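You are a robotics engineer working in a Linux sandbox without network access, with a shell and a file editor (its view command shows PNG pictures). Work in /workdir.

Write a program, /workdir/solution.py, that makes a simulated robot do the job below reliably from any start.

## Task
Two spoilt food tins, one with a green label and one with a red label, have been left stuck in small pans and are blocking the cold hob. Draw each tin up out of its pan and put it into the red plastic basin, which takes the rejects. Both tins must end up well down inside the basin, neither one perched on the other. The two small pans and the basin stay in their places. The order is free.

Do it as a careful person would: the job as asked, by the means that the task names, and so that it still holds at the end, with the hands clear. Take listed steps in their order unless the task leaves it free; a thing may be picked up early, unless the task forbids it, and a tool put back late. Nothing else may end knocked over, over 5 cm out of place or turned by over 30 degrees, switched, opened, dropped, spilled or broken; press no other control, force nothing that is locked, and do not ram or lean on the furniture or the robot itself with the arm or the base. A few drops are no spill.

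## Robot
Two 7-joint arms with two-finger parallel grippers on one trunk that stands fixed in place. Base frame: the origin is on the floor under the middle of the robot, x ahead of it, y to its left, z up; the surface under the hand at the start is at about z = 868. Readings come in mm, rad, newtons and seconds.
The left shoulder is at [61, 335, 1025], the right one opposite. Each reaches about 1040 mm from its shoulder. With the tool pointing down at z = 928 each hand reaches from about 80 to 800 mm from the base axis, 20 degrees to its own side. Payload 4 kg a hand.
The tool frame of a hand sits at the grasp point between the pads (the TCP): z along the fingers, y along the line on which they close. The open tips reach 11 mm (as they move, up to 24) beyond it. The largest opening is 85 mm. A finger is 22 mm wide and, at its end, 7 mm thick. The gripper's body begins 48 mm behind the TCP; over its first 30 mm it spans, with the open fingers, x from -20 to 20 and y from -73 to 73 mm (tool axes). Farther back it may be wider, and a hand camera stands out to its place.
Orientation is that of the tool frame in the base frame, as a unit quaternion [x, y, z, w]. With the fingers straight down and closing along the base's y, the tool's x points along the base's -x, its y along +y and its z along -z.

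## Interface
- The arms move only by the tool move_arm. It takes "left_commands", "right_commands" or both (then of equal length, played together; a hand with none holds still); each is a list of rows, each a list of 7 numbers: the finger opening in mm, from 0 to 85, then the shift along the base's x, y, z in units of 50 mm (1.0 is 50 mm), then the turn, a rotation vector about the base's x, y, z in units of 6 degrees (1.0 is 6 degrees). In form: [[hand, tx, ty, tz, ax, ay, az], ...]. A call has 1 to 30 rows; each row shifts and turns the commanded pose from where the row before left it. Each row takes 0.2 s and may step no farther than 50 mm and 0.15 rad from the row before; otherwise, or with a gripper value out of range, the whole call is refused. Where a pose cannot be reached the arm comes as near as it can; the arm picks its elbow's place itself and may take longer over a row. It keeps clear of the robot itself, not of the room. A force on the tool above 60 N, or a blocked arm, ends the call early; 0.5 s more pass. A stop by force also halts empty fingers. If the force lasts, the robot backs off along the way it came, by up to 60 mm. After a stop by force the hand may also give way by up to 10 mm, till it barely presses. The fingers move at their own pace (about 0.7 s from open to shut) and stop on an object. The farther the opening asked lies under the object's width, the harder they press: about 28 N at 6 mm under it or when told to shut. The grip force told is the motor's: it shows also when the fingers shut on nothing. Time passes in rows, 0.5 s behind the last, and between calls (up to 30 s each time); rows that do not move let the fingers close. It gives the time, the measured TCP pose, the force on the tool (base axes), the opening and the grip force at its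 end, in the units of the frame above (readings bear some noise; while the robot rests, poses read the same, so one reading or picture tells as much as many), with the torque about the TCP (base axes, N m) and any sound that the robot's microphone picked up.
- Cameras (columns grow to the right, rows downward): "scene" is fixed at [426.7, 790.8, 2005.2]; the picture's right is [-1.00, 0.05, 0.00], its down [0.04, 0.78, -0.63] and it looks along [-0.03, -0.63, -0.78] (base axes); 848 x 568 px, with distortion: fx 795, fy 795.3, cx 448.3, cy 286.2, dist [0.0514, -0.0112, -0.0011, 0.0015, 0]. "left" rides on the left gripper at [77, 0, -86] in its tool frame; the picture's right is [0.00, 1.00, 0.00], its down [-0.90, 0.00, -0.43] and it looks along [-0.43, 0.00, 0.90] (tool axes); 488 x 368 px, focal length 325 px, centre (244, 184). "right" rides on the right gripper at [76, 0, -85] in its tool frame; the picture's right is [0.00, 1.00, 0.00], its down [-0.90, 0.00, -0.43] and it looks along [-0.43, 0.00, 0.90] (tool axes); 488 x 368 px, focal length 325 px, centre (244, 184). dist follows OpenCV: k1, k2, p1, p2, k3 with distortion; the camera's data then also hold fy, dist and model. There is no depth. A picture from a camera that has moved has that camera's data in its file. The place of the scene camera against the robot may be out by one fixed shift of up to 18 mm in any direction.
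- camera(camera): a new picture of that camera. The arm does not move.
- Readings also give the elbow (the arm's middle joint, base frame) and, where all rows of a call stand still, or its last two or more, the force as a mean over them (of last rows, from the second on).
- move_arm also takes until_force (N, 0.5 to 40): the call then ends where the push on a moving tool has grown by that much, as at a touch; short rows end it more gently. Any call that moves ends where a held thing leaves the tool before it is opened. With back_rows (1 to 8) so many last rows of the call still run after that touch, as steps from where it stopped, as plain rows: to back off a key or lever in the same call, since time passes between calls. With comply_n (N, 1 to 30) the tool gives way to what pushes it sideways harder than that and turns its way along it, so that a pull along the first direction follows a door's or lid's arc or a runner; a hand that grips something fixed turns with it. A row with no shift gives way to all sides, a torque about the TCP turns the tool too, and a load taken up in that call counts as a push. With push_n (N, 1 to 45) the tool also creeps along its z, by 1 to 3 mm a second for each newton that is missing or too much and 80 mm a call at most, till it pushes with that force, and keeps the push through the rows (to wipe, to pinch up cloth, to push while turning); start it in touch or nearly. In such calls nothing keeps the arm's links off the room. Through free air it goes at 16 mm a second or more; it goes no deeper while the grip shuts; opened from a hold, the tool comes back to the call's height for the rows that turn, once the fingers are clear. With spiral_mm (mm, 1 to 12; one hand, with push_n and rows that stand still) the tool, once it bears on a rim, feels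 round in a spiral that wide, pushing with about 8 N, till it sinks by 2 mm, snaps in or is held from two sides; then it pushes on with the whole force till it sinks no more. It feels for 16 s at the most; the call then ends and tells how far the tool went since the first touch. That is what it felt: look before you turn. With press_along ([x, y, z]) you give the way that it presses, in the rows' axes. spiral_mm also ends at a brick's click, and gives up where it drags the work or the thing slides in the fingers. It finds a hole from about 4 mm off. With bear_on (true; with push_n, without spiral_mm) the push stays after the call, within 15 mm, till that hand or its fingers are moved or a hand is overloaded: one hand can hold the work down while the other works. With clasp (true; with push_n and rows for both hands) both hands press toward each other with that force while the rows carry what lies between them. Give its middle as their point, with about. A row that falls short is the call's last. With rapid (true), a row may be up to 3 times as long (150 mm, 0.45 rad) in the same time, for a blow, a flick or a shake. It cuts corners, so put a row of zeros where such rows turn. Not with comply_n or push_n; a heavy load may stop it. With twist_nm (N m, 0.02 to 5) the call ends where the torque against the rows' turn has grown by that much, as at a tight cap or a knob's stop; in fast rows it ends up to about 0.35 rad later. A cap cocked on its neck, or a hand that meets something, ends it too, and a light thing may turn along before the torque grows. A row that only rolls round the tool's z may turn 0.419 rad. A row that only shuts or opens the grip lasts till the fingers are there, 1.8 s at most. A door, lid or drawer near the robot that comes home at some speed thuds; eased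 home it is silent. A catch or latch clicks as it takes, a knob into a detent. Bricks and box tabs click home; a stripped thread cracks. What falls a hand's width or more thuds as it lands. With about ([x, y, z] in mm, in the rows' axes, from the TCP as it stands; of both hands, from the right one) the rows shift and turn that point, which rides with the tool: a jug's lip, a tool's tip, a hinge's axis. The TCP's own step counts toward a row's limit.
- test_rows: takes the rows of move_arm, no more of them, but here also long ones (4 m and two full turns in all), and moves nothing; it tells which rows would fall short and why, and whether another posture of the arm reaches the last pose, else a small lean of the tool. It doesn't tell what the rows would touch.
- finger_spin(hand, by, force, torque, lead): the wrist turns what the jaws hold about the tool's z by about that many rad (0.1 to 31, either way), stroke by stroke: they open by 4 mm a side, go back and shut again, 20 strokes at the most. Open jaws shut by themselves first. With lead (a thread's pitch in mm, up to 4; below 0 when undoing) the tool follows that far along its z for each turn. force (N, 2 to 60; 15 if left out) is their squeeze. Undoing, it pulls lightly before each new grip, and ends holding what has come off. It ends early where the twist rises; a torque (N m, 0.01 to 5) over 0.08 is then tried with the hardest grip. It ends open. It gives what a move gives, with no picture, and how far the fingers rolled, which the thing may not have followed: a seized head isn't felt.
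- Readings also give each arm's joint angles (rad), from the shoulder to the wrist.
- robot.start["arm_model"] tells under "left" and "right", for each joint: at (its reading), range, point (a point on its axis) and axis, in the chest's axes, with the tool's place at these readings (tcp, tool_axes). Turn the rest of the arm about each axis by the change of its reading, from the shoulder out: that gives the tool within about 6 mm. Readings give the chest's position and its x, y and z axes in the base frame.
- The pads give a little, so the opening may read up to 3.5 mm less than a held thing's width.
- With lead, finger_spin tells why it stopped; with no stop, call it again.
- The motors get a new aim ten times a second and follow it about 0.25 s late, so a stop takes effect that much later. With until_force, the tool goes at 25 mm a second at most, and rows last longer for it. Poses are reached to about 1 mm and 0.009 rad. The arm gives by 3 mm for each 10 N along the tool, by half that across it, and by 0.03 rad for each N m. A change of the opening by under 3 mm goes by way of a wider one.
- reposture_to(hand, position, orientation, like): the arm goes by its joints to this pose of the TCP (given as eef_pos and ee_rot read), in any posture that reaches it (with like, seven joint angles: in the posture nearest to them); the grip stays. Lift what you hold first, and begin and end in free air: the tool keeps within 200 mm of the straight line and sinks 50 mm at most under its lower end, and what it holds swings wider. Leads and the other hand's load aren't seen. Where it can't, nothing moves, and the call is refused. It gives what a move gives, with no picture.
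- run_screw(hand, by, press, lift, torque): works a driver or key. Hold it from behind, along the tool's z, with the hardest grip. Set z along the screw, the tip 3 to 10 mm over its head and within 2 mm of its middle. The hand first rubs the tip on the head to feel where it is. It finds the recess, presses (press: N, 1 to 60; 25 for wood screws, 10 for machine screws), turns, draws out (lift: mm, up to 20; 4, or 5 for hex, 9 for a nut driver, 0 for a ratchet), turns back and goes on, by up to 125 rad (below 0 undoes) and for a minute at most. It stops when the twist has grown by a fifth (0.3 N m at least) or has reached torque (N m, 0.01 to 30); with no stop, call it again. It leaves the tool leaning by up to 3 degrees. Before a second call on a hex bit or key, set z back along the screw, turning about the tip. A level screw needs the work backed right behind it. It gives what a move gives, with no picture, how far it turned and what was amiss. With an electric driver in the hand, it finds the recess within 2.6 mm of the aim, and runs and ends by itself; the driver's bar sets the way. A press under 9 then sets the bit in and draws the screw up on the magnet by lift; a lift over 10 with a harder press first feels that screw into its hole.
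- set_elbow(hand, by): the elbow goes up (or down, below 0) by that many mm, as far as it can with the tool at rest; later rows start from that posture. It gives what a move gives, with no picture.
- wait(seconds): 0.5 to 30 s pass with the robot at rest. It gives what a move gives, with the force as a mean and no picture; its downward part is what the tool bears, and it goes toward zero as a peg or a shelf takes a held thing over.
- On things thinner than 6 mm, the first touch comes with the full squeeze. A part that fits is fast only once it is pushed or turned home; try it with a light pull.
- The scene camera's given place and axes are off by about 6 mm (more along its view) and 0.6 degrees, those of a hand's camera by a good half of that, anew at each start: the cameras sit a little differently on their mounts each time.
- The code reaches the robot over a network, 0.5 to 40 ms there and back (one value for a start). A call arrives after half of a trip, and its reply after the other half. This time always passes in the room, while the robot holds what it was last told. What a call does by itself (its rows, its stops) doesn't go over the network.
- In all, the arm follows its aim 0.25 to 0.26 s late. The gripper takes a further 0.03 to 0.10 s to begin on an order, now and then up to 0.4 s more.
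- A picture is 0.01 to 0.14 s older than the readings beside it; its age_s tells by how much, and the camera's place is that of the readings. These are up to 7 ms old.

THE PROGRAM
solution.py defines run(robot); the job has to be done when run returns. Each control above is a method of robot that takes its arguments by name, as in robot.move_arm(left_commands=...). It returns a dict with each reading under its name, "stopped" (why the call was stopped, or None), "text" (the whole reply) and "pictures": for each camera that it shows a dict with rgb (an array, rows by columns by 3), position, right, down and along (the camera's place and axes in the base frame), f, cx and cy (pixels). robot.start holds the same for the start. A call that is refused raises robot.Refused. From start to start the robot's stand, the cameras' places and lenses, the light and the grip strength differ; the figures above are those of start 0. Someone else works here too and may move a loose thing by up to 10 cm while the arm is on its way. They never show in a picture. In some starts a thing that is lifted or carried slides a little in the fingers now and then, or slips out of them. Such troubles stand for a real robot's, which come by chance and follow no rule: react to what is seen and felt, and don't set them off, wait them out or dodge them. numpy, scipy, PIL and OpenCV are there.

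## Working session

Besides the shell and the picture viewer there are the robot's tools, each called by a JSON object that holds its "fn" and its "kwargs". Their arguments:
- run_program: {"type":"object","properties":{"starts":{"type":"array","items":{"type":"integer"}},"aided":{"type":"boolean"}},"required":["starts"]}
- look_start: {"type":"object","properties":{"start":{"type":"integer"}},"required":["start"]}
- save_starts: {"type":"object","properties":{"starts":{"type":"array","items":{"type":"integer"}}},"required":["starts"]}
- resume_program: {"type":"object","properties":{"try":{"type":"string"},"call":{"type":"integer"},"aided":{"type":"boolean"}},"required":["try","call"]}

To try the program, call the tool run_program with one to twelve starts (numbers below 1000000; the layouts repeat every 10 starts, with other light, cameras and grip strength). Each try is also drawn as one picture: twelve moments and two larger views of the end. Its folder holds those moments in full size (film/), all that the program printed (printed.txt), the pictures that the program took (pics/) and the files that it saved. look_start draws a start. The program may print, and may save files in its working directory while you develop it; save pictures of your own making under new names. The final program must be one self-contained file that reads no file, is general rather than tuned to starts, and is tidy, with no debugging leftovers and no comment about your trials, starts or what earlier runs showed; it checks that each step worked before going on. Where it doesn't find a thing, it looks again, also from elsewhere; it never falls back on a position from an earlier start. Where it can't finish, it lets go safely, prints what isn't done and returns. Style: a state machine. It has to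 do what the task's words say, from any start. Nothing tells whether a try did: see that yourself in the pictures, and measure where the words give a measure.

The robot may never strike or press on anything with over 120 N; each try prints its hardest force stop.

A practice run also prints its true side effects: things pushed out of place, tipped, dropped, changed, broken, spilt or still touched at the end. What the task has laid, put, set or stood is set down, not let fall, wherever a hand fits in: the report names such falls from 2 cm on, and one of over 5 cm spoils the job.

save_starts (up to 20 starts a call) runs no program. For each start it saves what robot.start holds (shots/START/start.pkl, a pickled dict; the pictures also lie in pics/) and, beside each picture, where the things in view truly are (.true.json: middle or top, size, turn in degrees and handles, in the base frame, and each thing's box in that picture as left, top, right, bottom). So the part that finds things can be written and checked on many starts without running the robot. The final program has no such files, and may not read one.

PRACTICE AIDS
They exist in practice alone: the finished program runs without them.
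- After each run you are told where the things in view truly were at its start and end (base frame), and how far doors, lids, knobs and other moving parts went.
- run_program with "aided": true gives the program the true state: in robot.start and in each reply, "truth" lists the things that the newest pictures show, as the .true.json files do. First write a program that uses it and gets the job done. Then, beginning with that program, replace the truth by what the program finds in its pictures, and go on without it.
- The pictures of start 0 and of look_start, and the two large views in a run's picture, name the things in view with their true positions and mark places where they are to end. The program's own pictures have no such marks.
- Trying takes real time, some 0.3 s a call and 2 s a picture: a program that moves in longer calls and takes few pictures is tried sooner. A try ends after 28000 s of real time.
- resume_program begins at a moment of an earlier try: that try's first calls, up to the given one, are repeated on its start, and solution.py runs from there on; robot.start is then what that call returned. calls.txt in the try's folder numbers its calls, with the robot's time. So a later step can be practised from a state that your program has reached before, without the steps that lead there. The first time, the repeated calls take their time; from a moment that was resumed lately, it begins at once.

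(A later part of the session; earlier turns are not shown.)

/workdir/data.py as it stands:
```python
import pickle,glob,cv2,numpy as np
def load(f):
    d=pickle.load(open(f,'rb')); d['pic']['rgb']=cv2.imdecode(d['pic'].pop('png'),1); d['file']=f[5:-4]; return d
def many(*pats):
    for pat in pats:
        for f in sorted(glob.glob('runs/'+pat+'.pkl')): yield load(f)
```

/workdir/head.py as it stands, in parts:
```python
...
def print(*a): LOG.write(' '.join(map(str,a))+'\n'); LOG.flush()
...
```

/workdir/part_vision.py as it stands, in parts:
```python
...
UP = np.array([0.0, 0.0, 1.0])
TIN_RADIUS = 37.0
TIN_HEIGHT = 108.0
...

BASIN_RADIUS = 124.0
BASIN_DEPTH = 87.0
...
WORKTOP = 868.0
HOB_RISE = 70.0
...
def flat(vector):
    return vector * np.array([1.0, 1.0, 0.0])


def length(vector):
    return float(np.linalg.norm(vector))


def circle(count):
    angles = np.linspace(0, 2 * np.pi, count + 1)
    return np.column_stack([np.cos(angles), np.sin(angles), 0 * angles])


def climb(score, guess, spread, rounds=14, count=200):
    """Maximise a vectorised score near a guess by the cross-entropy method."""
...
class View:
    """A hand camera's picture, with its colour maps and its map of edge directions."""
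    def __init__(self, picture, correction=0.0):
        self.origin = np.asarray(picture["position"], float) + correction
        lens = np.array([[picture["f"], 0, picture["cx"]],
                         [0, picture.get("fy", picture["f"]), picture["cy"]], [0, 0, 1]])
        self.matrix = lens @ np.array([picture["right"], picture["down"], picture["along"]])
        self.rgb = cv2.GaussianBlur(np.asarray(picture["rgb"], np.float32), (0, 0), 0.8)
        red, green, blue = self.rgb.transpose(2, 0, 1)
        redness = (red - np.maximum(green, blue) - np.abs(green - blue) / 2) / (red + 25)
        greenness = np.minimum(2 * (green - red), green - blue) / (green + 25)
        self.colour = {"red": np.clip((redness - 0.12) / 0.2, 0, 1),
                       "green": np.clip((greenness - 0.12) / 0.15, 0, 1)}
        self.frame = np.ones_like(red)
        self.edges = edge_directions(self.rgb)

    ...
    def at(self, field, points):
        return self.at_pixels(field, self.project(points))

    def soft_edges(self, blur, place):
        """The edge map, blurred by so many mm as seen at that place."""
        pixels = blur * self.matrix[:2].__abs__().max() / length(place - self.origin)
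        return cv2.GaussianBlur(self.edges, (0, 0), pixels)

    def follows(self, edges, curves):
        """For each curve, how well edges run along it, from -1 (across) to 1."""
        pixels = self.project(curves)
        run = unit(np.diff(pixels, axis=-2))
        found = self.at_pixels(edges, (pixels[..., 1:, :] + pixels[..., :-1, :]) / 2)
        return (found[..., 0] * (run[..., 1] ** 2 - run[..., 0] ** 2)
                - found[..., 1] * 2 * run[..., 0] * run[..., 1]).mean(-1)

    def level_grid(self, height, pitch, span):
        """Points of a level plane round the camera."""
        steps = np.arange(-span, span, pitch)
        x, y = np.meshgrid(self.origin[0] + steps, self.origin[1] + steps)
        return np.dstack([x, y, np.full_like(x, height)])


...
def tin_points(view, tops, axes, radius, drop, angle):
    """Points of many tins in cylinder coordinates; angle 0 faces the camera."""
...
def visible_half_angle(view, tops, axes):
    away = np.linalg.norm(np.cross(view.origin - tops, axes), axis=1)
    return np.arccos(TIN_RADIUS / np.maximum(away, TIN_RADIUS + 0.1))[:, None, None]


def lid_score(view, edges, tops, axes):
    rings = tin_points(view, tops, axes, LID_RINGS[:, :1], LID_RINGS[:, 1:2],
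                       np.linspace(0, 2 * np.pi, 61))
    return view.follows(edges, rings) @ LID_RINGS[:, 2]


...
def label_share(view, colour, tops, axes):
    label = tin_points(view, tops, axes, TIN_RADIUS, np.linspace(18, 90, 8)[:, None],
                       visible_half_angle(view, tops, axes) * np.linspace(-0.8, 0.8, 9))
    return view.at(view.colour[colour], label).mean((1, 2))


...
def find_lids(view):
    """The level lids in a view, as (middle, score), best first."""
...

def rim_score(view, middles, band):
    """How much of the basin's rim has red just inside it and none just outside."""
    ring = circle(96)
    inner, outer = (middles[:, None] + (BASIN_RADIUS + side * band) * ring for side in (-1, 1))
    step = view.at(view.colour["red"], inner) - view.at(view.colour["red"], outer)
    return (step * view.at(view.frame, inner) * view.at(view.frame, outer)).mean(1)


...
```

View /workdir/v/a.png

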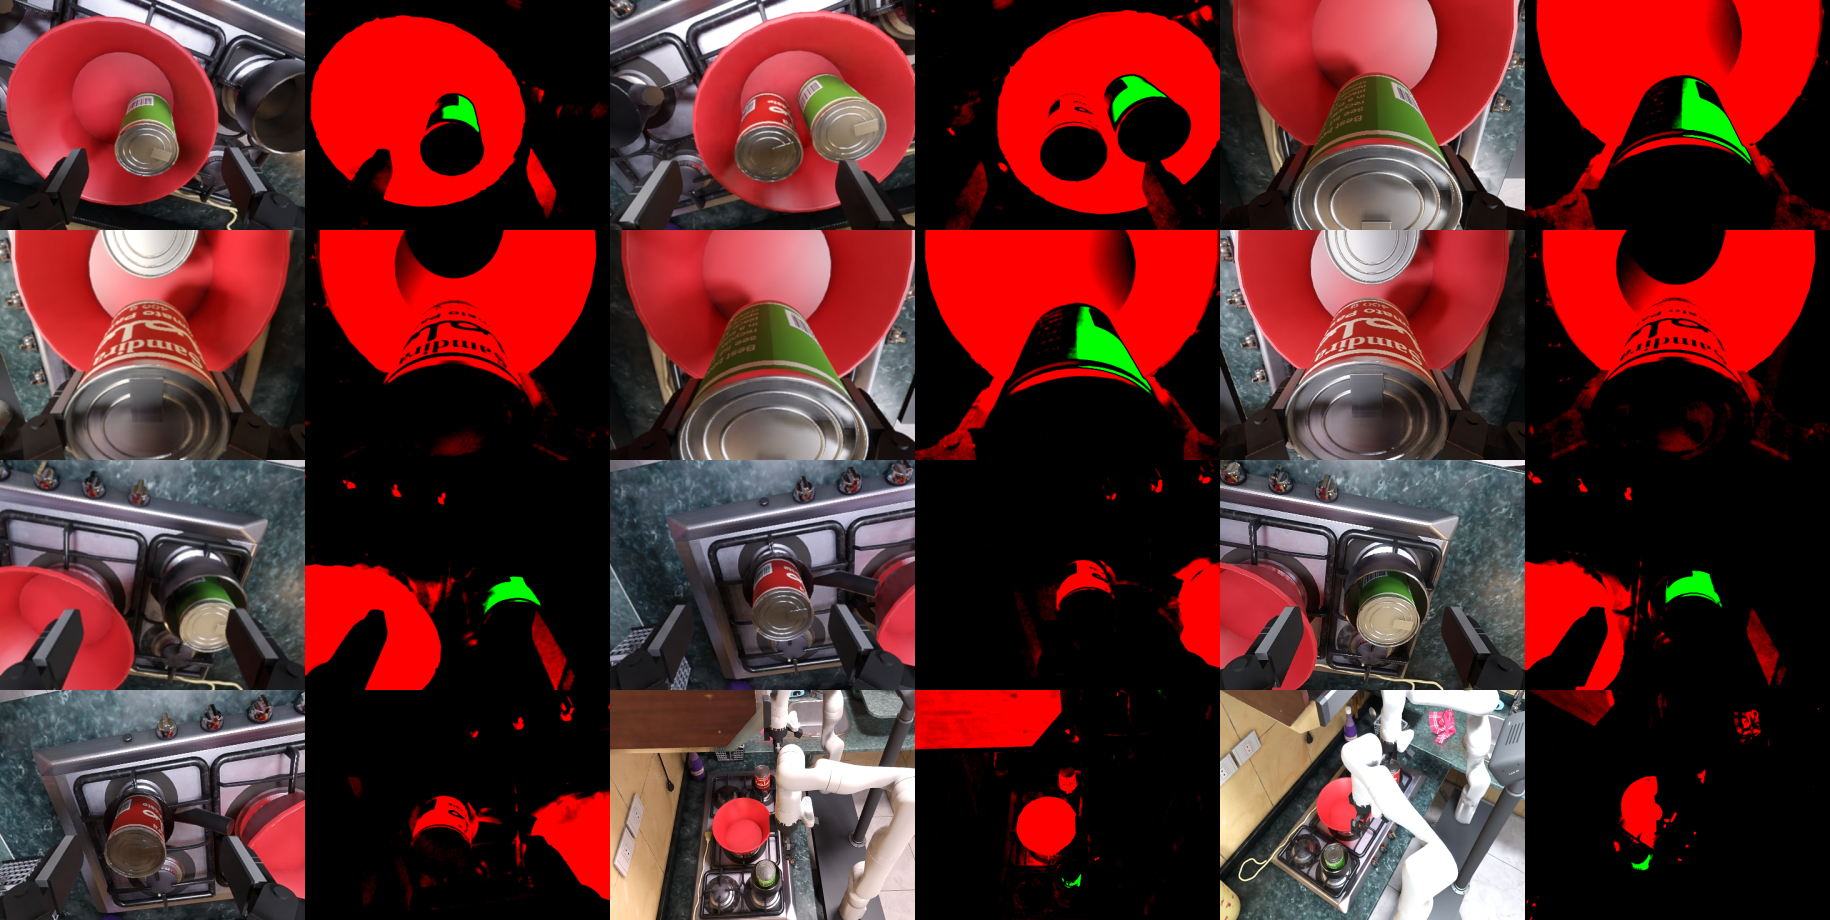

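```bash
cd /workdir; python3 - <<'E'
s=open('part_vision.py').read()
a=s.index('        redness ='); b=s.index('        self.frame')
s=s[:a]+'''        redness = (red - np.maximum(green, blue) - np.abs(green - blue) / 2) / (red + 100)
        greenness = np.minimum(2 * green - 1.7 * red, green - blue) / (green + 25)
        self.colour = {"red": np.clip((redness - 0.07) / 0.2, 0, 1),
                       "green": np.clip((greenness - 0.17) / 0.13, 0, 1)}
'''+s[b:]
a=s.index('def rim_score')
s=s[:a]+'''def rim_score(view, middles, bands):
    """The share of the basin's rim that shows red just inside it and none just outside."""
    offsets = np.array([[-band, band] for band in bands])
    rings = middles[:, None, None, None] + (BASIN_RADIUS + offsets)[..., None, None] * circle(96)
    red, seen = view.at(view.colour["red"], rings), view.at(view.frame, rings)
    return ((red[:, :, 0] - red[:, :, 1]) * seen.min(2)).mean((1, 2))


def guess_basin(views):
    """Where a disc of the basin's size holds the most red and the least else, or None."""
    height = WORKTOP + BASIN_DEPTH + HOB_RISE / 2
    pitch = 5.0
    grid = views[0].level_grid(height, pitch, 700)
    red = sum(view.at(view.colour["red"], grid) for view in views)
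    seen = sum(view.at(view.frame, grid) for view in views)
    size = 2 * round(BASIN_RADIUS / pitch) + 1
    disc = cv2.getStructuringElement(cv2.MORPH_ELLIPSE, (size, size))
    match = cv2.filter2D((red - 0.25 * seen) / np.maximum(seen, 1), -1, disc / disc.sum())
    return grid.reshape(-1, 3)[match.argmax()] if match.max() > 0.12 else None


def find_basin(view, height=None):
    """The middle of the basin's rim, or None. A known rim height is kept."""
    middle = guess_basin([view])
    if middle is None:
        return None
    middle[2] = height or middle[2]
    for band in (20, 7, 2.5):
        middle, score = climb(lambda middles: rim_score(view, middles, (band, band / 2, band / 5)),
                              middle, (band, band, 0 if height else band), rounds=7, count=150)
    return middle, score
'''
open('part_vision.py','w').write(s)
E
cat > t4.py <<'E'
from data import *
import part_vision as pv
from part_vision import *
import pickle,time,sys
cv2.setNumThreads(1)
np.set_printoptions(precision=1,suppress=True,linewidth=200)
err=pickle.load(open('err.pkl','rb'))
def cv(d):
    R=Rotation.from_quat(d['read'][d['cam']+'_ee_rot'])
    return View(d['pic'],R.apply(err[d['file'].split('/')[0],d['cam']])),R
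if __name__=='__main__':
 pv.BASIN_RADIUS=float(sys.argv[1])
 for tag in ('survey','check','over','placed'):
  for h in (None,1003):
    E=[];S=[];t=time.time();miss=0
    for d in many(f'004*/*t_{tag}'):
        v,R=cv(d);T=np.array(d['T']['plastic basin']['centre'])+[0,0,45]
        r=find_basin(v,h)
        if r is None: miss+=1;continue
        m,s=r;E.append(R.inv().apply(m-T));S.append(s)
    print(tag,h,np.mean(E,0),np.std(E,0),np.abs(E).max(0),'%.2f %.2f t %.2f'%(min(S),np.median(S),(time.time()-t)/len(S)),miss)
E
export OMP_NUM_THREADS=1 OPENBLAS_NUM_THREADS=1; python3 t4.py 124 >o1.txt & python3 t4.py 121 >o2.txt; wait; cat o1.txt o2.txt
python3 - <<'E'
from part_vision import *
import pickle,json
np.set_printoptions(precision=0,suppress=True,linewidth=200)
for s in range(20):
    P=pickle.load(open(f'shots/{s}/start.pkl','rb'))['pictures']
    T=json.load(open(f'shots/{s}/pics/000_scene.true.json'))['things']
    V=[View(P['left']),View(P['right'])]
    out=[]
    for v,t,c in zip(V,(T[0],T[2]),('green','red')):
        out.append([(int(length(flat(p-t['centre']))),round(sc,1),round(float(label_share(v,c,p[None],UP[None])[0]),1)) for p,sc,m in find_lids(v)[:3]])
    print(s,guess_basin(V)-T[1]['centre'],*out)
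E
```

```text
survey None [10.2 19.2 19.3] [21.9 29.4 39. ] [63.3 79.7 99.3] 0.05 0.16 t 0.37 8
survey 1003 [30.1  7.3  0. ] [31.4 12.2  0.1] [88.8 29.7  0.2] 0.06 0.13 t 0.35 8
check None [ 3.7 -0.3 -8. ] [0.8 2.1 0.5] [5.6 3.  9.1] 0.63 0.71 t 0.29 0
check 1003 [ 1.3  0.3 -0. ] [2.1 4.7 0. ] [4.8 6.7 0. ] 0.25 0.27 t 0.30 0
over None [-0.9 -0.1 -4.8] [1.1 1.2 0.9] [2.8 2.4 6.8] 0.26 0.30 t 0.30 0
over 1003 [-5.6 -1.7  0. ] [2.6 2.  0. ] [9.5 5.6 0. ] 0.14 0.17 t 0.32 0
placed None [-1.1  0.1 -4.5] [1.  0.9 1.1] [3.2 1.3 6.4] 0.40 0.43 t 0.33 0
placed 1003 [-5.5  0.1 -0. ] [1.  1.1 0. ] [7.2 2.3 0. ] 0.25 0.30 t 0.30 0
survey None [18.8 11.4 15.7] [24.1 27.3 34.4] [77.6 71.7 92. ] 0.05 0.10 t 0.33 5
survey 1003 [33.6  3.8 -0. ] [29.5 18.1  0.1] [86.7 32.9  0.3] 0.06 0.09 t 0.32 5
check None [  6.6  -0.3 -13. ] [0.8 3.1 0.5] [ 8.5  4.1 14.1] 0.63 0.72 t 0.29 0
check 1003 [ 3.1  0.8 -0. ] [2.6 7.5 0. ] [7.3 9.8 0. ] 0.20 0.23 t 0.30 0
over None [-0.1 -0.  -9.4] [1.1 1.1 0.9] [ 2.5  2.3 11.4] 0.26 0.30 t 0.30 0
over 1003 [-4.5 -2.9  0. ] [3.4 5.5 0. ] [13.8  8.5  0.1] 0.10 0.18 t 0.33 0
placed None [-0.3  0.1 -9.2] [1.  0.9 1.1] [ 2.2  1.3 11.1] 0.40 0.44 t 0.31 0
placed 1003 [-8. -0. -0.] [0.8 3.6 0. ] [9.4 4.8 0.1] 0.21 0.23 t 0.31 0
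0 [-2. -3. 32.] [(0, 1.3, 0.5), (98, 0.6, 0.0), (282, 0.6, 0.0)] [(4, 1.2, 0.7), (248, 0.6, 0.0), (76, 0.6, 0.0)]
1 [ 0. -1. 32.] [(8, 1.1, 0.4), (17, 0.7, 0.5), (207, 0.6, 0.0)] [(71, 0.7, 0.1), (95, 0.6, 0.0), (267, 0.6, 0.0)]
2 [ 2. -3. 32.] [(4, 1.3, 0.4), (213, 0.6, 0.0), (124, 0.5, 0.0)] [(7, 0.7, 0.7), (265, 0.7, 0.0), (104, 0.6, 0.0)]
3 [-1.  4. 32.] [(10, 0.8, 0.4), (18, 0.6, 0.5), (213, 0.6, 0.0)] [(3, 1.3, 0.8), (105, 0.7, 0.1), (83, 0.6, 0.1)]
4 [ 2. -1. 32.] [(4, 1.0, 0.4), (3, 0.8, 0.5), (268, 0.8, 0.0)] [(86, 0.7, 0.2), (62, 0.7, 0.2), (89, 0.6, 0.0)]
5 [-1. -5. 32.] [(6, 1.4, 0.6), (112, 0.6, 0.0), (79, 0.6, 0.0)] [(9, 1.2, 0.8), (63, 0.7, 0.1), (90, 0.7, 0.1)]
6 [ 1.  2. 32.] [(2, 1.0, 0.5), (223, 0.6, 0.0), (130, 0.5, 0.0)] [(6, 1.5, 0.8), (36, 0.9, 0.7), (91, 0.7, 0.1)]
7 [-10.  -7.  32.] [(8, 1.1, 0.5), (234, 0.6, 0.0), (116, 0.6, 0.0)] [(97, 0.7, 0.0), (70, 0.6, 0.0), (72, 0.5, 0.3)]
8 [-1. -0. 32.] [(8, 1.0, 0.5), (217, 0.6, 0.0), (77, 0.5, 0.0)] [(3, 1.0, 0.7), (78, 0.8, 0.1), (99, 0.7, 0.1)]
9 [ 2. -4. 32.] [(3, 1.1, 0.5), (232, 0.7, 0.0), (186, 0.6, 0.0)] [(3, 1.0, 0.8), (37, 0.8, 0.8), (266, 0.6, 0.0)]
10 [-2.  0. 32.] [(8, 1.0, 0.4), (220, 0.6, 0.0), (48, 0.5, 0.0)] [(3, 1.2, 0.7), (248, 0.6, 0.0), (94, 0.6, 0.0)]
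11 [ 4.  1. 32.] [(9, 0.9, 0.4), (266, 0.8, 0.0), (262, 0.8, 0.0)] [(6, 0.8, 0.7), (98, 0.6, 0.0), (30, 0.5, 0.8)]
12 [-3.  4. 32.] [(4, 1.2, 0.5), (221, 0.5, 0.0), (127, 0.5, 0.0)] [(5, 1.0, 0.7), (81, 0.6, 0.0), (95, 0.5, 0.1)]
13 [-3.  1. 32.] [(3, 1.1, 0.4), (220, 0.5, 0.0), (134, 0.5, 0.0)] [(3, 0.9, 0.8), (79, 0.7, 0.1), (100, 0.7, 0.1)]
14 [ 6. -1. 32.] [(13, 1.0, 0.4), (12, 1.0, 0.4), (315, 0.5, 0.0)] [(94, 0.6, 0.0), (60, 0.6, 0.0), (1, 0.5, 0.6)]
15 [-1.  0. 32.] [(6, 1.2, 0.5), (106, 0.6, 0.0), (211, 0.5, 0.0)] [(2, 1.0, 0.8), (64, 0.8, 0.2), (94, 0.6, 0.1)]
16 [ 3. -1. 32.] [(1, 1.5, 0.6), (99, 0.6, 0.0), (201, 0.6, 0.0)] [(2, 1.3, 0.8), (87, 0.6, 0.1), (74, 0.6, 0.0)]
17 [-3. -9. 32.] [(6, 1.3, 0.5), (232, 0.7, 0.0), (52, 0.6, 0.0)] [(90, 0.7, 0.0), (263, 0.6, 0.0), (88, 0.6, 0.0)]
18 [ 4. -0. 32.] [(5, 1.2, 0.5), (109, 0.6, 0.0), (221, 0.6, 0.0)] [(7, 1.1, 0.7), (84, 0.6, 0.0), (92, 0.6, 0.1)]
19 [ 2.  0. 32.] [(4, 0.9, 0.5), (220, 0.6, 0.0), (307, 0.5, 0.0)] [(3, 1.0, 0.8), (103, 0.7, 0.0), (86, 0.6, 0.0)]
```

```bash
cd /workdir; sed -i 's/BASIN_RADIUS = 124.0/BASIN_RADIUS = 126.0/' part_vision.py; cat > t6.py <<'E'
from t4 import *
def body(view,edges,tops,axes,H):
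    half = visible_half_angle(view, tops, axes)
    flanks = tin_points(view, tops, axes, TIN_RADIUS-0.5, np.linspace(0, TIN_HEIGHT, 25), half * np.array([[-1.0], [1.0]]))
    hoops = tin_points(view, tops, axes, TIN_RADIUS-0.5, np.array(H)[:, None], half * np.linspace(-1, 1, 25))
    return view.follows(edges, flanks).mean(1) + view.follows(edges, hoops).mean(1)
ds=[d for d in many('00[34]*/*t_lifted','00[34]*/*t_over','004*/*t_grip') if d['read'][d['cam']+'_grip_width']>60]
for H,w,free in eval(sys.argv[1]):
    E=[];S=[]
    for d in ds:
        v,R=cv(d);T=np.array(d['T'][d['cam']]['centre']);tcp=np.array(d['read'][d['cam']+'_eef_pos'])
        f=-R.apply([1,0,0]);g=np.r_[tcp+[0,0,24],0]
        ax=lambda p:np.sin(np.radians(p[:,3:]))*f+np.cos(np.radians(p[:,3:]))*UP
        for blur,sp in ((1.5,(3,3,7,free*2)),(0.6,(.7,.7,1,free))):
            e=v.soft_edges(blur,g[:3]); e2=v.soft_edges(blur,g[:3]-70*UP)
            g,s=climb(lambda p:lid_score(v,e,p[:,:3],ax(p))+w*body(v,e2,p[:,:3],ax(p),H),g,sp,rounds=8,count=250)
        foot=g[:3]-108*ax(g[None])[0]
        E.append(np.r_[R.inv().apply(g[:3]-T-54*UP),g[3],(foot-T)@f]);S.append(s)
    print(H,w,free,np.mean(E,0),np.std(E,0),np.abs(E).max(0),'%.2f %.2f'%(min(S),np.median(S)))
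E
export OMP_NUM_THREADS=1 OPENBLAS_NUM_THREADS=1; python3 t6.py "[((8,100),0,1),((8,100),0.5,1),((8,100),0.5,0)]" >o1.txt & python3 t6.py "[((0,8,100,108),0.5,1),((8,100),1.5,1),((8,100),0,0)]" >o2.txt; wait; cat o1.txt o2.txt
```

```text
(8, 100) 0 1 [ 0.   0.   0.6  1.4 -2.8] [1.3 0.5 1.6 1.4 3.4] [ 4.1  1.5  7.7  5.9 10.7] 0.77 1.30
(8, 100) 0.5 1 [-0.1 -0.   0.8  0.3 -0.4] [1.  0.5 0.9 0.7 1. ] [2.7 1.4 3.8 1.7 2.4] 1.71 2.15
(8, 100) 0.5 0 [-0.  -0.   0.7  0.  -0. ] [0.9 0.5 0.9 0.  0.9] [2.1 1.4 2.7 0.  2. ] 1.66 2.13
(0, 8, 100, 108) 0.5 1 [-0.3 -0.   0.9  0.2 -0.2] [1.  0.5 1.  0.7 1. ] [3.2 1.5 4.9 2.1 2. ] 1.64 2.11
(8, 100) 1.5 1 [ 0.3 -0.   0.5 -0.  -0.2] [1.  0.5 0.9 0.7 1. ] [2.6 1.4 3.6 1.8 2.5] 3.35 3.96
(8, 100) 0 0 [-0.4 -0.   1.1  0.   0.4] [1.2 0.5 1.2 0.  1.3] [3.2 1.7 4.  0.  3.6] 0.74 1.28
```

```bash
cd /workdir && ls && cat part_vision.py
```

```text
aided_collect.py
aided_collect2.py
data.py
err.pkl
grid.py
head.py
mont.py
o1.txt
o2.txt
part_vision.py
pics
runs
shots
solution.py
start0
summ.py
t1.py
t2.py
t3.py
t4.py
t5.py
t6.py
tri.py
v
vis0.py
"""Draw the green and the red tin out of their pans and stand them side by side in the basin.

Lengths are in mm, forces in N, angles in degrees; places are in the robot's base frame.
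"""
from dataclasses import dataclass

import cv2
import numpy as np
from scipy.spatial.transform import Rotation

UP = np.array([0.0, 0.0, 1.0])

TIN_RADIUS = 37.0
TIN_HEIGHT = 108.0
TIN_WEIGHT = 4.5
# Circles of a lid as (radius, depth under the seam, weight): ridges count for, flats against.
LID_RINGS = np.array([(16.5, 3.0, -0.5), (20.8, 3.0, 1.0), (24.5, 3.0, -1.0), (28.1, 3.0, 1.0),
                      (31.7, 3.0, -0.5), (36.6, 1.0, 0.7)])
LABEL_STRIPES = (12.0, 96.0)

BASIN_RADIUS = 126.0
BASIN_DEPTH = 87.0
BASIN_FLOOR_RADIUS = 83.0

WORKTOP = 868.0
HOB_RISE = 70.0


def unit(vector):
    return vector / np.maximum(np.linalg.norm(vector, axis=-1, keepdims=True), 1e-9)


def flat(vector):
    return vector * np.array([1.0, 1.0, 0.0])


def length(vector):
    return float(np.linalg.norm(vector))


def circle(count):
    angles = np.linspace(0, 2 * np.pi, count + 1)
    return np.column_stack([np.cos(angles), np.sin(angles), 0 * angles])


def climb(score, guess, spread, rounds=14, count=200):
    """Maximise a vectorised score near a guess by the cross-entropy method."""
    random = np.random.default_rng(0)
    mean, steps = np.asarray(guess, float), np.diag(np.asarray(spread, float))
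    for _ in range(rounds):
        tries = mean + random.standard_normal((count, len(steps))) @ steps
        best = tries[np.argsort(-score(tries))[:count // 10]]
        steps, mean = (best - mean) / np.sqrt(len(best)), best.mean(0)
    return mean, float(score(mean[None])[0])


# ---------------------------------------------------------------- seeing

class View:
    """A hand camera's picture, with its colour maps and its map of edge directions."""

    def __init__(self, picture, correction=0.0):
        self.origin = np.asarray(picture["position"], float) + correction
        lens = np.array([[picture["f"], 0, picture["cx"]],
                         [0, picture.get("fy", picture["f"]), picture["cy"]], [0, 0, 1]])
        self.matrix = lens @ np.array([picture["right"], picture["down"], picture["along"]])
        self.rgb = cv2.GaussianBlur(np.asarray(picture["rgb"], np.float32), (0, 0), 0.8)
        red, green, blue = self.rgb.transpose(2, 0, 1)
        redness = (red - np.maximum(green, blue) - np.abs(green - blue) / 2) / (red + 100)
        greenness = np.minimum(2 * green - 1.7 * red, green - blue) / (green + 25)
        self.colour = {"red": np.clip((redness - 0.07) / 0.2, 0, 1),
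                       "green": np.clip((greenness - 0.17) / 0.13, 0, 1)}
        self.frame = np.ones_like(red)
        self.edges = edge_directions(self.rgb)

    def project(self, points):
        image = (points - self.origin) @ self.matrix.T
        return image[..., :2] / np.maximum(image[..., 2:], 1.0)

    def at_pixels(self, field, pixels):
        rows = pixels.reshape(len(pixels), -1, 2).astype(np.float32)
        values = cv2.remap(field, rows, None, cv2.INTER_LINEAR)
        return values.reshape(pixels.shape[:-1] + field.shape[2:])

    def at(self, field, points):
        return self.at_pixels(field, self.project(points))

    def soft_edges(self, blur, place):
        """The edge map, blurred by so many mm as seen at that place."""
        pixels = blur * self.matrix[:2].__abs__().max() / length(place - self.origin)
        return cv2.GaussianBlur(self.edges, (0, 0), pixels)

    def follows(self, edges, curves):
        """For each curve, how well edges run along it, from -1 (across) to 1."""
        pixels = self.project(curves)
        run = unit(np.diff(pixels, axis=-2))
        found = self.at_pixels(edges, (pixels[..., 1:, :] + pixels[..., :-1, :]) / 2)
        return (found[..., 0] * (run[..., 1] ** 2 - run[..., 0] ** 2)
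                - found[..., 1] * 2 * run[..., 0] * run[..., 1]).mean(-1)

    def level_grid(self, height, pitch, span):
        """Points of a level plane round the camera."""
        steps = np.arange(-span, span, pitch)
        x, y = np.meshgrid(self.origin[0] + steps, self.origin[1] + steps)
        return np.dstack([x, y, np.full_like(x, height)])


def edge_directions(rgb):
    """The normal of the step or ridge at each pixel, as a doubled-angle vector."""
    light = np.log(rgb + 30)
    slope_x, slope_y = (cv2.Sobel(light, -1, *order, scale=0.125) for order in ((1, 0), (0, 1)))
    bend_xx, bend_xy, bend_yy = (cv2.Sobel(light, -1, *order, scale=0.6)
                                 for order in ((2, 0), (1, 1), (0, 2)))
    dx, dy = np.dstack([slope_x, bend_xx, bend_xy]), np.dstack([slope_y, bend_xy, bend_yy])
    xx, yy, xy = (dx * dx).sum(2), (dy * dy).sum(2), (dx * dy).sum(2)
    energy = xx + yy + 6e-4
    contrast = np.sqrt(energy * cv2.GaussianBlur(energy, (0, 0), 3))
    return np.dstack([xx - yy, 2 * xy]) / contrast[..., None]


def tin_points(view, tops, axes, radius, drop, angle):
    """Points of many tins in cylinder coordinates; angle 0 faces the camera."""
    sight = view.origin - tops
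    front = unit(sight - axes * (sight * axes).sum(1, keepdims=True))
    top, axis, front, side = (v[:, None, None] for v in (tops, axes, front, np.cross(axes, front)))
    radius, drop, angle = (np.asarray(v, float)[..., None] for v in (radius, drop, angle))
    return top - drop * axis + radius * (np.cos(angle) * front + np.sin(angle) * side)


def visible_half_angle(view, tops, axes):
    away = np.linalg.norm(np.cross(view.origin - tops, axes), axis=1)
    return np.arccos(TIN_RADIUS / np.maximum(away, TIN_RADIUS + 0.1))[:, None, None]


def lid_score(view, edges, tops, axes):
    rings = tin_points(view, tops, axes, LID_RINGS[:, :1], LID_RINGS[:, 1:2],
                       np.linspace(0, 2 * np.pi, 61))
    return view.follows(edges, rings) @ LID_RINGS[:, 2]


def body_score(view, edges, tops, axes):
    half = visible_half_angle(view, tops, axes)
    flanks = tin_points(view, tops, axes, TIN_RADIUS, np.linspace(0, TIN_HEIGHT, 25),
                        half * np.array([[-1.0], [1.0]]))
    hoops = tin_points(view, tops, axes, TIN_RADIUS, np.array([*LABEL_STRIPES, TIN_HEIGHT])[:, None],
                       half * np.linspace(-1, 1, 25))
    return view.follows(edges, flanks).mean(1) + view.follows(edges, hoops).mean(1)


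def label_share(view, colour, tops, axes):
    label = tin_points(view, tops, axes, TIN_RADIUS, np.linspace(18, 90, 8)[:, None],
                       visible_half_angle(view, tops, axes) * np.linspace(-0.8, 0.8, 9))
    return view.at(view.colour[colour], label).mean((1, 2))


def fit_lid(view, guess):
    """The middle of a level lid near a guess, and how well it matches."""
    for blur, spread in ((1.8, (2, 2, 5)), (1.0, (0.7, 0.7, 1.5))):
        edges = view.soft_edges(blur, guess)
        guess, score = climb(lambda tops: lid_score(view, edges, tops, UP + 0 * tops),
                             guess, spread, rounds=7, count=120)
    return guess, score


def find_lids(view):
    """The level lids in a view, as (middle, score), best first."""
    pitch = 1.25
    x, y = np.meshgrid(*[np.arange(-32, 33) * pitch] * 2)
    radius = np.hypot(x, y) + 1e-6
    profile = sum(weight * np.exp(-0.5 * ((radius - ring) / 1.6) ** 2) / ring
                  for ring, _, weight in LID_RINGS)
    kernels = profile * (x * x - y * y) / radius ** 2, profile * 2 * x * y / radius ** 2
    peaks = []
    for height in WORKTOP + TIN_HEIGHT + np.arange(0, HOB_RISE, 9):
        grid = view.level_grid(height, pitch, 1.5 * (view.origin[2] - height))
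        edges = edge_directions(view.at(view.rgb, grid))
        match = sum(cv2.filter2D(edges[..., k], -1, kernels[k]) for k in (0, 1))
        is_peak = (match == cv2.dilate(match, np.ones((41, 41)))) & (match > 4)
        peaks += zip(match[is_peak], grid[is_peak])
    lids = []
    for m, place in sorted(peaks, key=lambda peak: -peak[0]):
        if len(lids) < 4 and all(length(flat(place - l[0])) > TIN_RADIUS for l in lids):
            lids.append(fit_lid(view, place)+(m,))
    return sorted(lids, key=lambda lid: -lid[1])


def rim_score(view, middles, bands):
    """The share of the basin's rim that shows red just inside it and none just outside."""
    offsets = np.array([[-band, band] for band in bands])
    rings = middles[:, None, None, None] + (BASIN_RADIUS + offsets)[..., None, None] * circle(96)
    red, seen = view.at(view.colour["red"], rings), view.at(view.frame, rings)
    return ((red[:, :, 0] - red[:, :, 1]) * seen.min(2)).mean((1, 2))


def guess_basin(views):
    """Where a disc of the basin's size holds the most red and the least else, or None."""
    height = WORKTOP + BASIN_DEPTH + HOB_RISE / 2
    pitch = 5.0
    grid = views[0].level_grid(height, pitch, 700)
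    red = sum(view.at(view.colour["red"], grid) for view in views)
    seen = sum(view.at(view.frame, grid) for view in views)
    size = 2 * round(BASIN_RADIUS / pitch) + 1
    disc = cv2.getStructuringElement(cv2.MORPH_ELLIPSE, (size, size))
    match = cv2.filter2D((red - 0.25 * seen) / np.maximum(seen, 1), -1, disc / disc.sum())
    return grid.reshape(-1, 3)[match.argmax()] if match.max() > 0.12 else None


def find_basin(view, height=None):
    """The middle of the basin's rim, or None. A known rim height is kept."""
    middle = guess_basin([view])
    if middle is None:
        return None
    middle[2] = height or middle[2]
    for band in (20, 7, 2.5):
        middle, score = climb(lambda middles: rim_score(view, middles, (band, band / 2, band / 5)),
                              middle, (band, band, 0 if height else band), rounds=7, count=150)
    return middle, score
```

```bash
cd /workdir && cat head.py aided_collect2.py data.py t6.py t4.py grid.py
```

```text
import numpy as np, pickle, cv2
from scipy.spatial.transform import Rotation as Rot
LOG=open('log.txt','w')
def print(*a): LOG.write(' '.join(map(str,a))+'\n'); LOG.flush()
DOWN=Rot.from_quat([0,1,0,0])
class B:
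    def __init__(s,robot):
        s.r=robot; s.last=robot.start; s.grip={'left':85,'right':85}; s.log=[]; s.T={}; s.n=0
        s.note(robot.start)
    def note(s,r):
        s.last={**s.last,**r}
        tr=r.get('truth',[]) or []
        tins=[t for t in tr if t['name']=='food tin']
        new={t['name']:t for t in tr if 'basin' in t['name'] or 'milk' in t['name']}
        if len(tins)==2: new['left'],new['right']=tins
        elif len(tins)==1: print('      one tin',tins[0]['centre'],tins[0]['tilt'])
        for k,t in new.items():
            o=s.T.get(k)
            if o is None or np.abs(np.subtract(o['centre'],t['centre'])).max()>1 or o['tilt']!=t['tilt']:
                print('      T',k,t['centre'],t['yaw'],t['tilt'], np.round(np.array(t['centre'])-s.pos(k)) if k in s.grip else '')
            s.T[k]=t
    def c(s,k): return np.array(s.T[k]['centre'])
    def pic(s,cam,tag):
        r=s.r.camera(camera=cam); s.note(r); p=dict(r['pictures'][cam]); p['png']=cv2.imencode('.png',p.pop('rgb'))[1]
        s.n+=1
        pickle.dump(dict(pic=p,cam=cam,tag=tag,T=dict(s.T),read={k:v for k,v in s.last.items() if k.startswith(('left_','right_'))}),open(f'd{s.n:03d}_{cam}_{tag}.pkl','wb'))
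    def pos(s,h): return np.array(s.last[h+'_eef_pos'])
    def go(s,h,p,yaw=0,step=30,grip=None,hold=0,**kw):
        if grip is not None: s.grip[h]=grip
        d=np.array(p)-s.pos(h); rv=(Rot.from_euler('z',yaw,degrees=True)*DOWN*Rot.from_quat(s.last[h+'_ee_rot']).inv()).as_rotvec()
        n=min(26,int(max(1,np.ceil(np.linalg.norm(d)/step),np.ceil(np.linalg.norm(rv)/0.14))))
        rows=[[s.grip[h],*(d/n/50),*(np.degrees(rv)/n/6)]]*n+[[s.grip[h],0,0,0,0,0,0]]*hold
        r=s.r.move_arm(**{h+'_commands':[[float(x) for x in q] for q in rows]},**kw)
        print(h,np.round(p),'t',r['time_s'],r[h+'_eef_pos'],'F',r[h+'_wrist_force'],'w',r[h+'_grip_width'],r[h+'_grip_force'],r[h+'_joint angles'],[x[:70] for x in r['text'].split('chest axes')[1].split('\n')[1:]],[k for k in r if k not in s.last])
        s.note(r); return r
import numpy as np, pickle, cv2
from scipy.spatial.transform import Rotation as Rot
LOG=open('log.txt','w')
def print(*a): LOG.write(' '.join(map(str,a))+'\n'); LOG.flush()
DOWN=Rot.from_quat([0,1,0,0])
class B:
    def __init__(s,robot):
        s.r=robot; s.last=robot.start; s.grip={'left':85,'right':85}; s.log=[]; s.T={}; s.n=0
        s.note(robot.start)
    def note(s,r):
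        s.last={**s.last,**r}
        tr=r.get('truth',[]) or []
        tins=[t for t in tr if t['name']=='food tin']
        new={t['name']:t for t in tr if 'basin' in t['name'] or 'milk' in t['name']}
        if len(tins)==2: new['left'],new['right']=tins
        elif len(tins)==1: print('      one tin',tins[0]['centre'],tins[0]['tilt'])
        for k,t in new.items():
            o=s.T.get(k)
            if o is None or np.abs(np.subtract(o['centre'],t['centre'])).max()>1 or o['tilt']!=t['tilt']:
                print('      T',k,t['centre'],t['yaw'],t['tilt'], np.round(np.array(t['centre'])-s.pos(k)) if k in s.grip else '')
            s.T[k]=t
    def c(s,k): return np.array(s.T[k]['centre'])
    def pic(s,cam,tag):
        r=s.r.camera(camera=cam); s.note(r); p=dict(r['pictures'][cam]); p['png']=cv2.imencode('.png',p.pop('rgb'))[1]
        s.n+=1
        pickle.dump(dict(pic=p,cam=cam,tag=tag,T=dict(s.T),read={k:v for k,v in s.last.items() if k.startswith(('left_','right_'))}),open(f'd{s.n:03d}_{cam}_{tag}.pkl','wb'))
    def pos(s,h): return np.array(s.last[h+'_eef_pos'])
    def go(s,h,p,yaw=0,step=30,grip=None,hold=0,**kw):
        if grip is not None: s.grip[h]=grip
        d=np.array(p)-s.pos(h); rv=(Rot.from_euler('z',yaw,degrees=True)*DOWN*Rot.from_quat(s.last[h+'_ee_rot']).inv()).as_rotvec()
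        n=min(26,int(max(1,np.ceil(np.linalg.norm(d)/step),np.ceil(np.linalg.norm(rv)/0.14))))
        rows=[[s.grip[h],*(d/n/50),*(np.degrees(rv)/n/6)]]*n+[[s.grip[h],0,0,0,0,0,0]]*hold
        r=s.r.move_arm(**{h+'_commands':[[float(x) for x in q] for q in rows]},**kw)
        print(h,np.round(p),'t',r['time_s'],r[h+'_eef_pos'],'F',r[h+'_wrist_force'],'w',r[h+'_grip_width'],r[h+'_grip_force'],r[h+'_joint angles'],[x[:70] for x in r['text'].split('chest axes')[1].split('\n')[1:]],[k for k in r if k not in s.last])
        s.note(r); return r

def run(robot):
    b=B(robot)
    off=39+2*(int(robot.start['left_eef_pos'][0]*10)%4); print('OFFSET',off)
    for h,sg in (('left',1),('right',-1)):
        p=b.pos(h); r=b.go(h,[p[0],p[1],1130])
        b.go(h,[350,sg*200,1130],yaw=sg*10); b.pic(h,'survey')
    b.go('right',[330,-330,1130],yaw=-90)
    for h,sg in (('left',1),('right',-1)):
      Y=90*sg
      for attempt in range(3):
        if b.T[h]['tilt']>10: break
        c=b.c(h); b.go(h,[c[0],c[1],1120],grip=85,yaw=sg*10); b.pic(h,'look')
        c=b.c(h); b.go(h,[c[0],c[1],1120],yaw=Y); b.pic(h,'yaw')
        for k in range(3):
            c=b.c(h); b.go(h,[c[0],c[1],1060],yaw=Y); b.pic(h,'low')
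            if np.linalg.norm(c-b.c(h))<2: break
        b.go(h,[c[0],c[1],c[2]+28],until_force=8,step=10,yaw=Y)
        b.go(h,b.pos(h),grip=0,hold=4,yaw=Y); b.pic(h,'grip')
        r=b.go(h,[c[0],c[1],1112],step=20,hold=3,yaw=Y); b.pic(h,'lifted')
        bas=b.c('plastic basin')
        if not r['stopped'] and r[h+'_grip_width']>60:
            r=b.go(h,[bas[0],bas[1]+sg*off,1112],hold=3,yaw=Y); b.pic(h,'over')
        if r['stopped'] or r[h+'_grip_width']<60:
            print('LOST')
            b.note(robot.wait(seconds=2)); p=b.pos(h); b.go(h,[p[0],p[1],1120],grip=85,yaw=Y); b.pic(h,'lost'); b.pic('scene','lost'); continue
        bas=b.c('plastic basin')
        b.go(h,[bas[0],bas[1]+sg*off,1025],hold=3,until_force=5,step=10,yaw=Y); b.pic(h,'inside')
        r=b.go(h,[bas[0],bas[1]+sg*off,985],until_force=5,step=3,yaw=Y); b.pic(h,'down')
        b.go(h,b.pos(h),grip=85,hold=4,yaw=Y)
        p=b.pos(h)
        b.go(h,[p[0],p[1],1112],yaw=Y);b.pic(h,'placed')
        break
      b.go(h,[bas[0]-60,bas[1]+sg*30,1130],yaw=sg*20); b.pic(h,'check')
      b.go(h,[330,sg*330,1130],yaw=sg*20); b.pic('scene','after')
import pickle,glob,cv2,numpy as np
def load(f):
    d=pickle.load(open(f,'rb')); d['pic']['rgb']=cv2.imdecode(d['pic'].pop('png'),1); d['file']=f[5:-4]; return d
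def many(*pats):
    for pat in pats:
        for f in sorted(glob.glob('runs/'+pat+'.pkl')): yield load(f)
from t4 import *
def body(view,edges,tops,axes,H):
    half = visible_half_angle(view, tops, axes)
    flanks = tin_points(view, tops, axes, TIN_RADIUS-0.5, np.linspace(0, TIN_HEIGHT, 25), half * np.array([[-1.0], [1.0]]))
    hoops = tin_points(view, tops, axes, TIN_RADIUS-0.5, np.array(H)[:, None], half * np.linspace(-1, 1, 25))
    return view.follows(edges, flanks).mean(1) + view.follows(edges, hoops).mean(1)
ds=[d for d in many('00[34]*/*t_lifted','00[34]*/*t_over','004*/*t_grip') if d['read'][d['cam']+'_grip_width']>60]
for H,w,free in eval(sys.argv[1]):
    E=[];S=[]
    for d in ds:
        v,R=cv(d);T=np.array(d['T'][d['cam']]['centre']);tcp=np.array(d['read'][d['cam']+'_eef_pos'])
        f=-R.apply([1,0,0]);g=np.r_[tcp+[0,0,24],0]
        ax=lambda p:np.sin(np.radians(p[:,3:]))*f+np.cos(np.radians(p[:,3:]))*UP
        for blur,sp in ((1.5,(3,3,7,free*2)),(0.6,(.7,.7,1,free))):
            e=v.soft_edges(blur,g[:3]); e2=v.soft_edges(blur,g[:3]-70*UP)
            g,s=climb(lambda p:lid_score(v,e,p[:,:3],ax(p))+w*body(v,e2,p[:,:3],ax(p),H),g,sp,rounds=8,count=250)
        foot=g[:3]-108*ax(g[None])[0]
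        E.append(np.r_[R.inv().apply(g[:3]-T-54*UP),g[3],(foot-T)@f]);S.append(s)
    print(H,w,free,np.mean(E,0),np.std(E,0),np.abs(E).max(0),'%.2f %.2f'%(min(S),np.median(S)))
from data import *
import part_vision as pv
from part_vision import *
import pickle,time,sys
cv2.setNumThreads(1)
np.set_printoptions(precision=1,suppress=True,linewidth=200)
err=pickle.load(open('err.pkl','rb'))
def cv(d):
    R=Rotation.from_quat(d['read'][d['cam']+'_ee_rot'])
    return View(d['pic'],R.apply(err[d['file'].split('/')[0],d['cam']])),R
if __name__=='__main__':
 pv.BASIN_RADIUS=float(sys.argv[1])
 for tag in ('survey','check','over','placed'):
  for h in (None,1003):
    E=[];S=[];t=time.time();miss=0
    for d in many(f'004*/*t_{tag}'):
        v,R=cv(d);T=np.array(d['T']['plastic basin']['centre'])+[0,0,45]
        r=find_basin(v,h)
        if r is None: miss+=1;continue
        m,s=r;E.append(R.inv().apply(m-T));S.append(s)
    print(tag,h,np.mean(E,0),np.std(E,0),np.abs(E).max(0),'%.2f %.2f t %.2f'%(min(S),np.median(S),(time.time()-t)/len(S)),miss)
import sys,glob,numpy as np,cv2
from PIL import Image
def grid(ims,out,cols=4,size=(488,368),names=None):
    ims=[cv2.resize(np.ascontiguousarray(i),size,interpolation=cv2.INTER_AREA) for i in ims]
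    if names:
        for i,n in zip(ims,names): cv2.putText(i,str(n),(3,14),0,0.45,(255,255,0),1)
    while len(ims)%cols: ims.append(np.zeros_like(ims[0]))
    Image.fromarray(np.vstack([np.hstack(ims[i:i+cols]) for i in range(0,len(ims),cols)])).save(out)
if __name__=='__main__':
    fs=sys.argv[3:]
    grid([np.array(Image.open(f).convert('RGB')) for f in fs],sys.argv[1],int(sys.argv[2]),names=[f.replace('runs/','').replace('pics/','') for f in fs])
```

```bash
cd /workdir && ls runs; ls runs/004_start7; python3 grid.py v/a.png 3 start0/pics/000_scene.png start0/pics/000_left.png start0/pics/000_right.png; python3 - <<'E'
from data import *
from grid import grid
ds=[d for d in many('004_start7/d*_left_*','004_start7/d*_right_*')]
grid([d['pic']['rgb'] for d in ds],'v/b.png',6,(326,245),[d['file'][11:] for d in ds])
E
```

```text
002_start0
003_start1
003_start2
003_start3
003_start4
003_start5
003_start6
004_start10
004_start11
004_start12
004_start13
004_start14
004_start15
004_start16
004_start7
004_start8
004_start9
calls.txt
d001_left_survey.pkl
d002_right_survey.pkl
d003_left_look.pkl
d004_left_yaw.pkl
d005_left_low.pkl
d006_left_grip.pkl
d007_left_lifted.pkl
d008_left_over.pkl
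d009_left_inside.pkl
d010_left_down.pkl
d011_left_placed.pkl
d012_left_check.pkl
d013_scene_after.pkl
d014_right_look.pkl
d015_right_yaw.pkl
d016_right_low.pkl
d017_right_grip.pkl
d018_right_lifted.pkl
d019_right_over.pkl
d020_right_inside.pkl
d021_right_down.pkl
d022_right_placed.pkl
d023_right_check.pkl
d024_scene_after.pkl
film
film.png
log.txt
pics
printed.txt
solution.py
```

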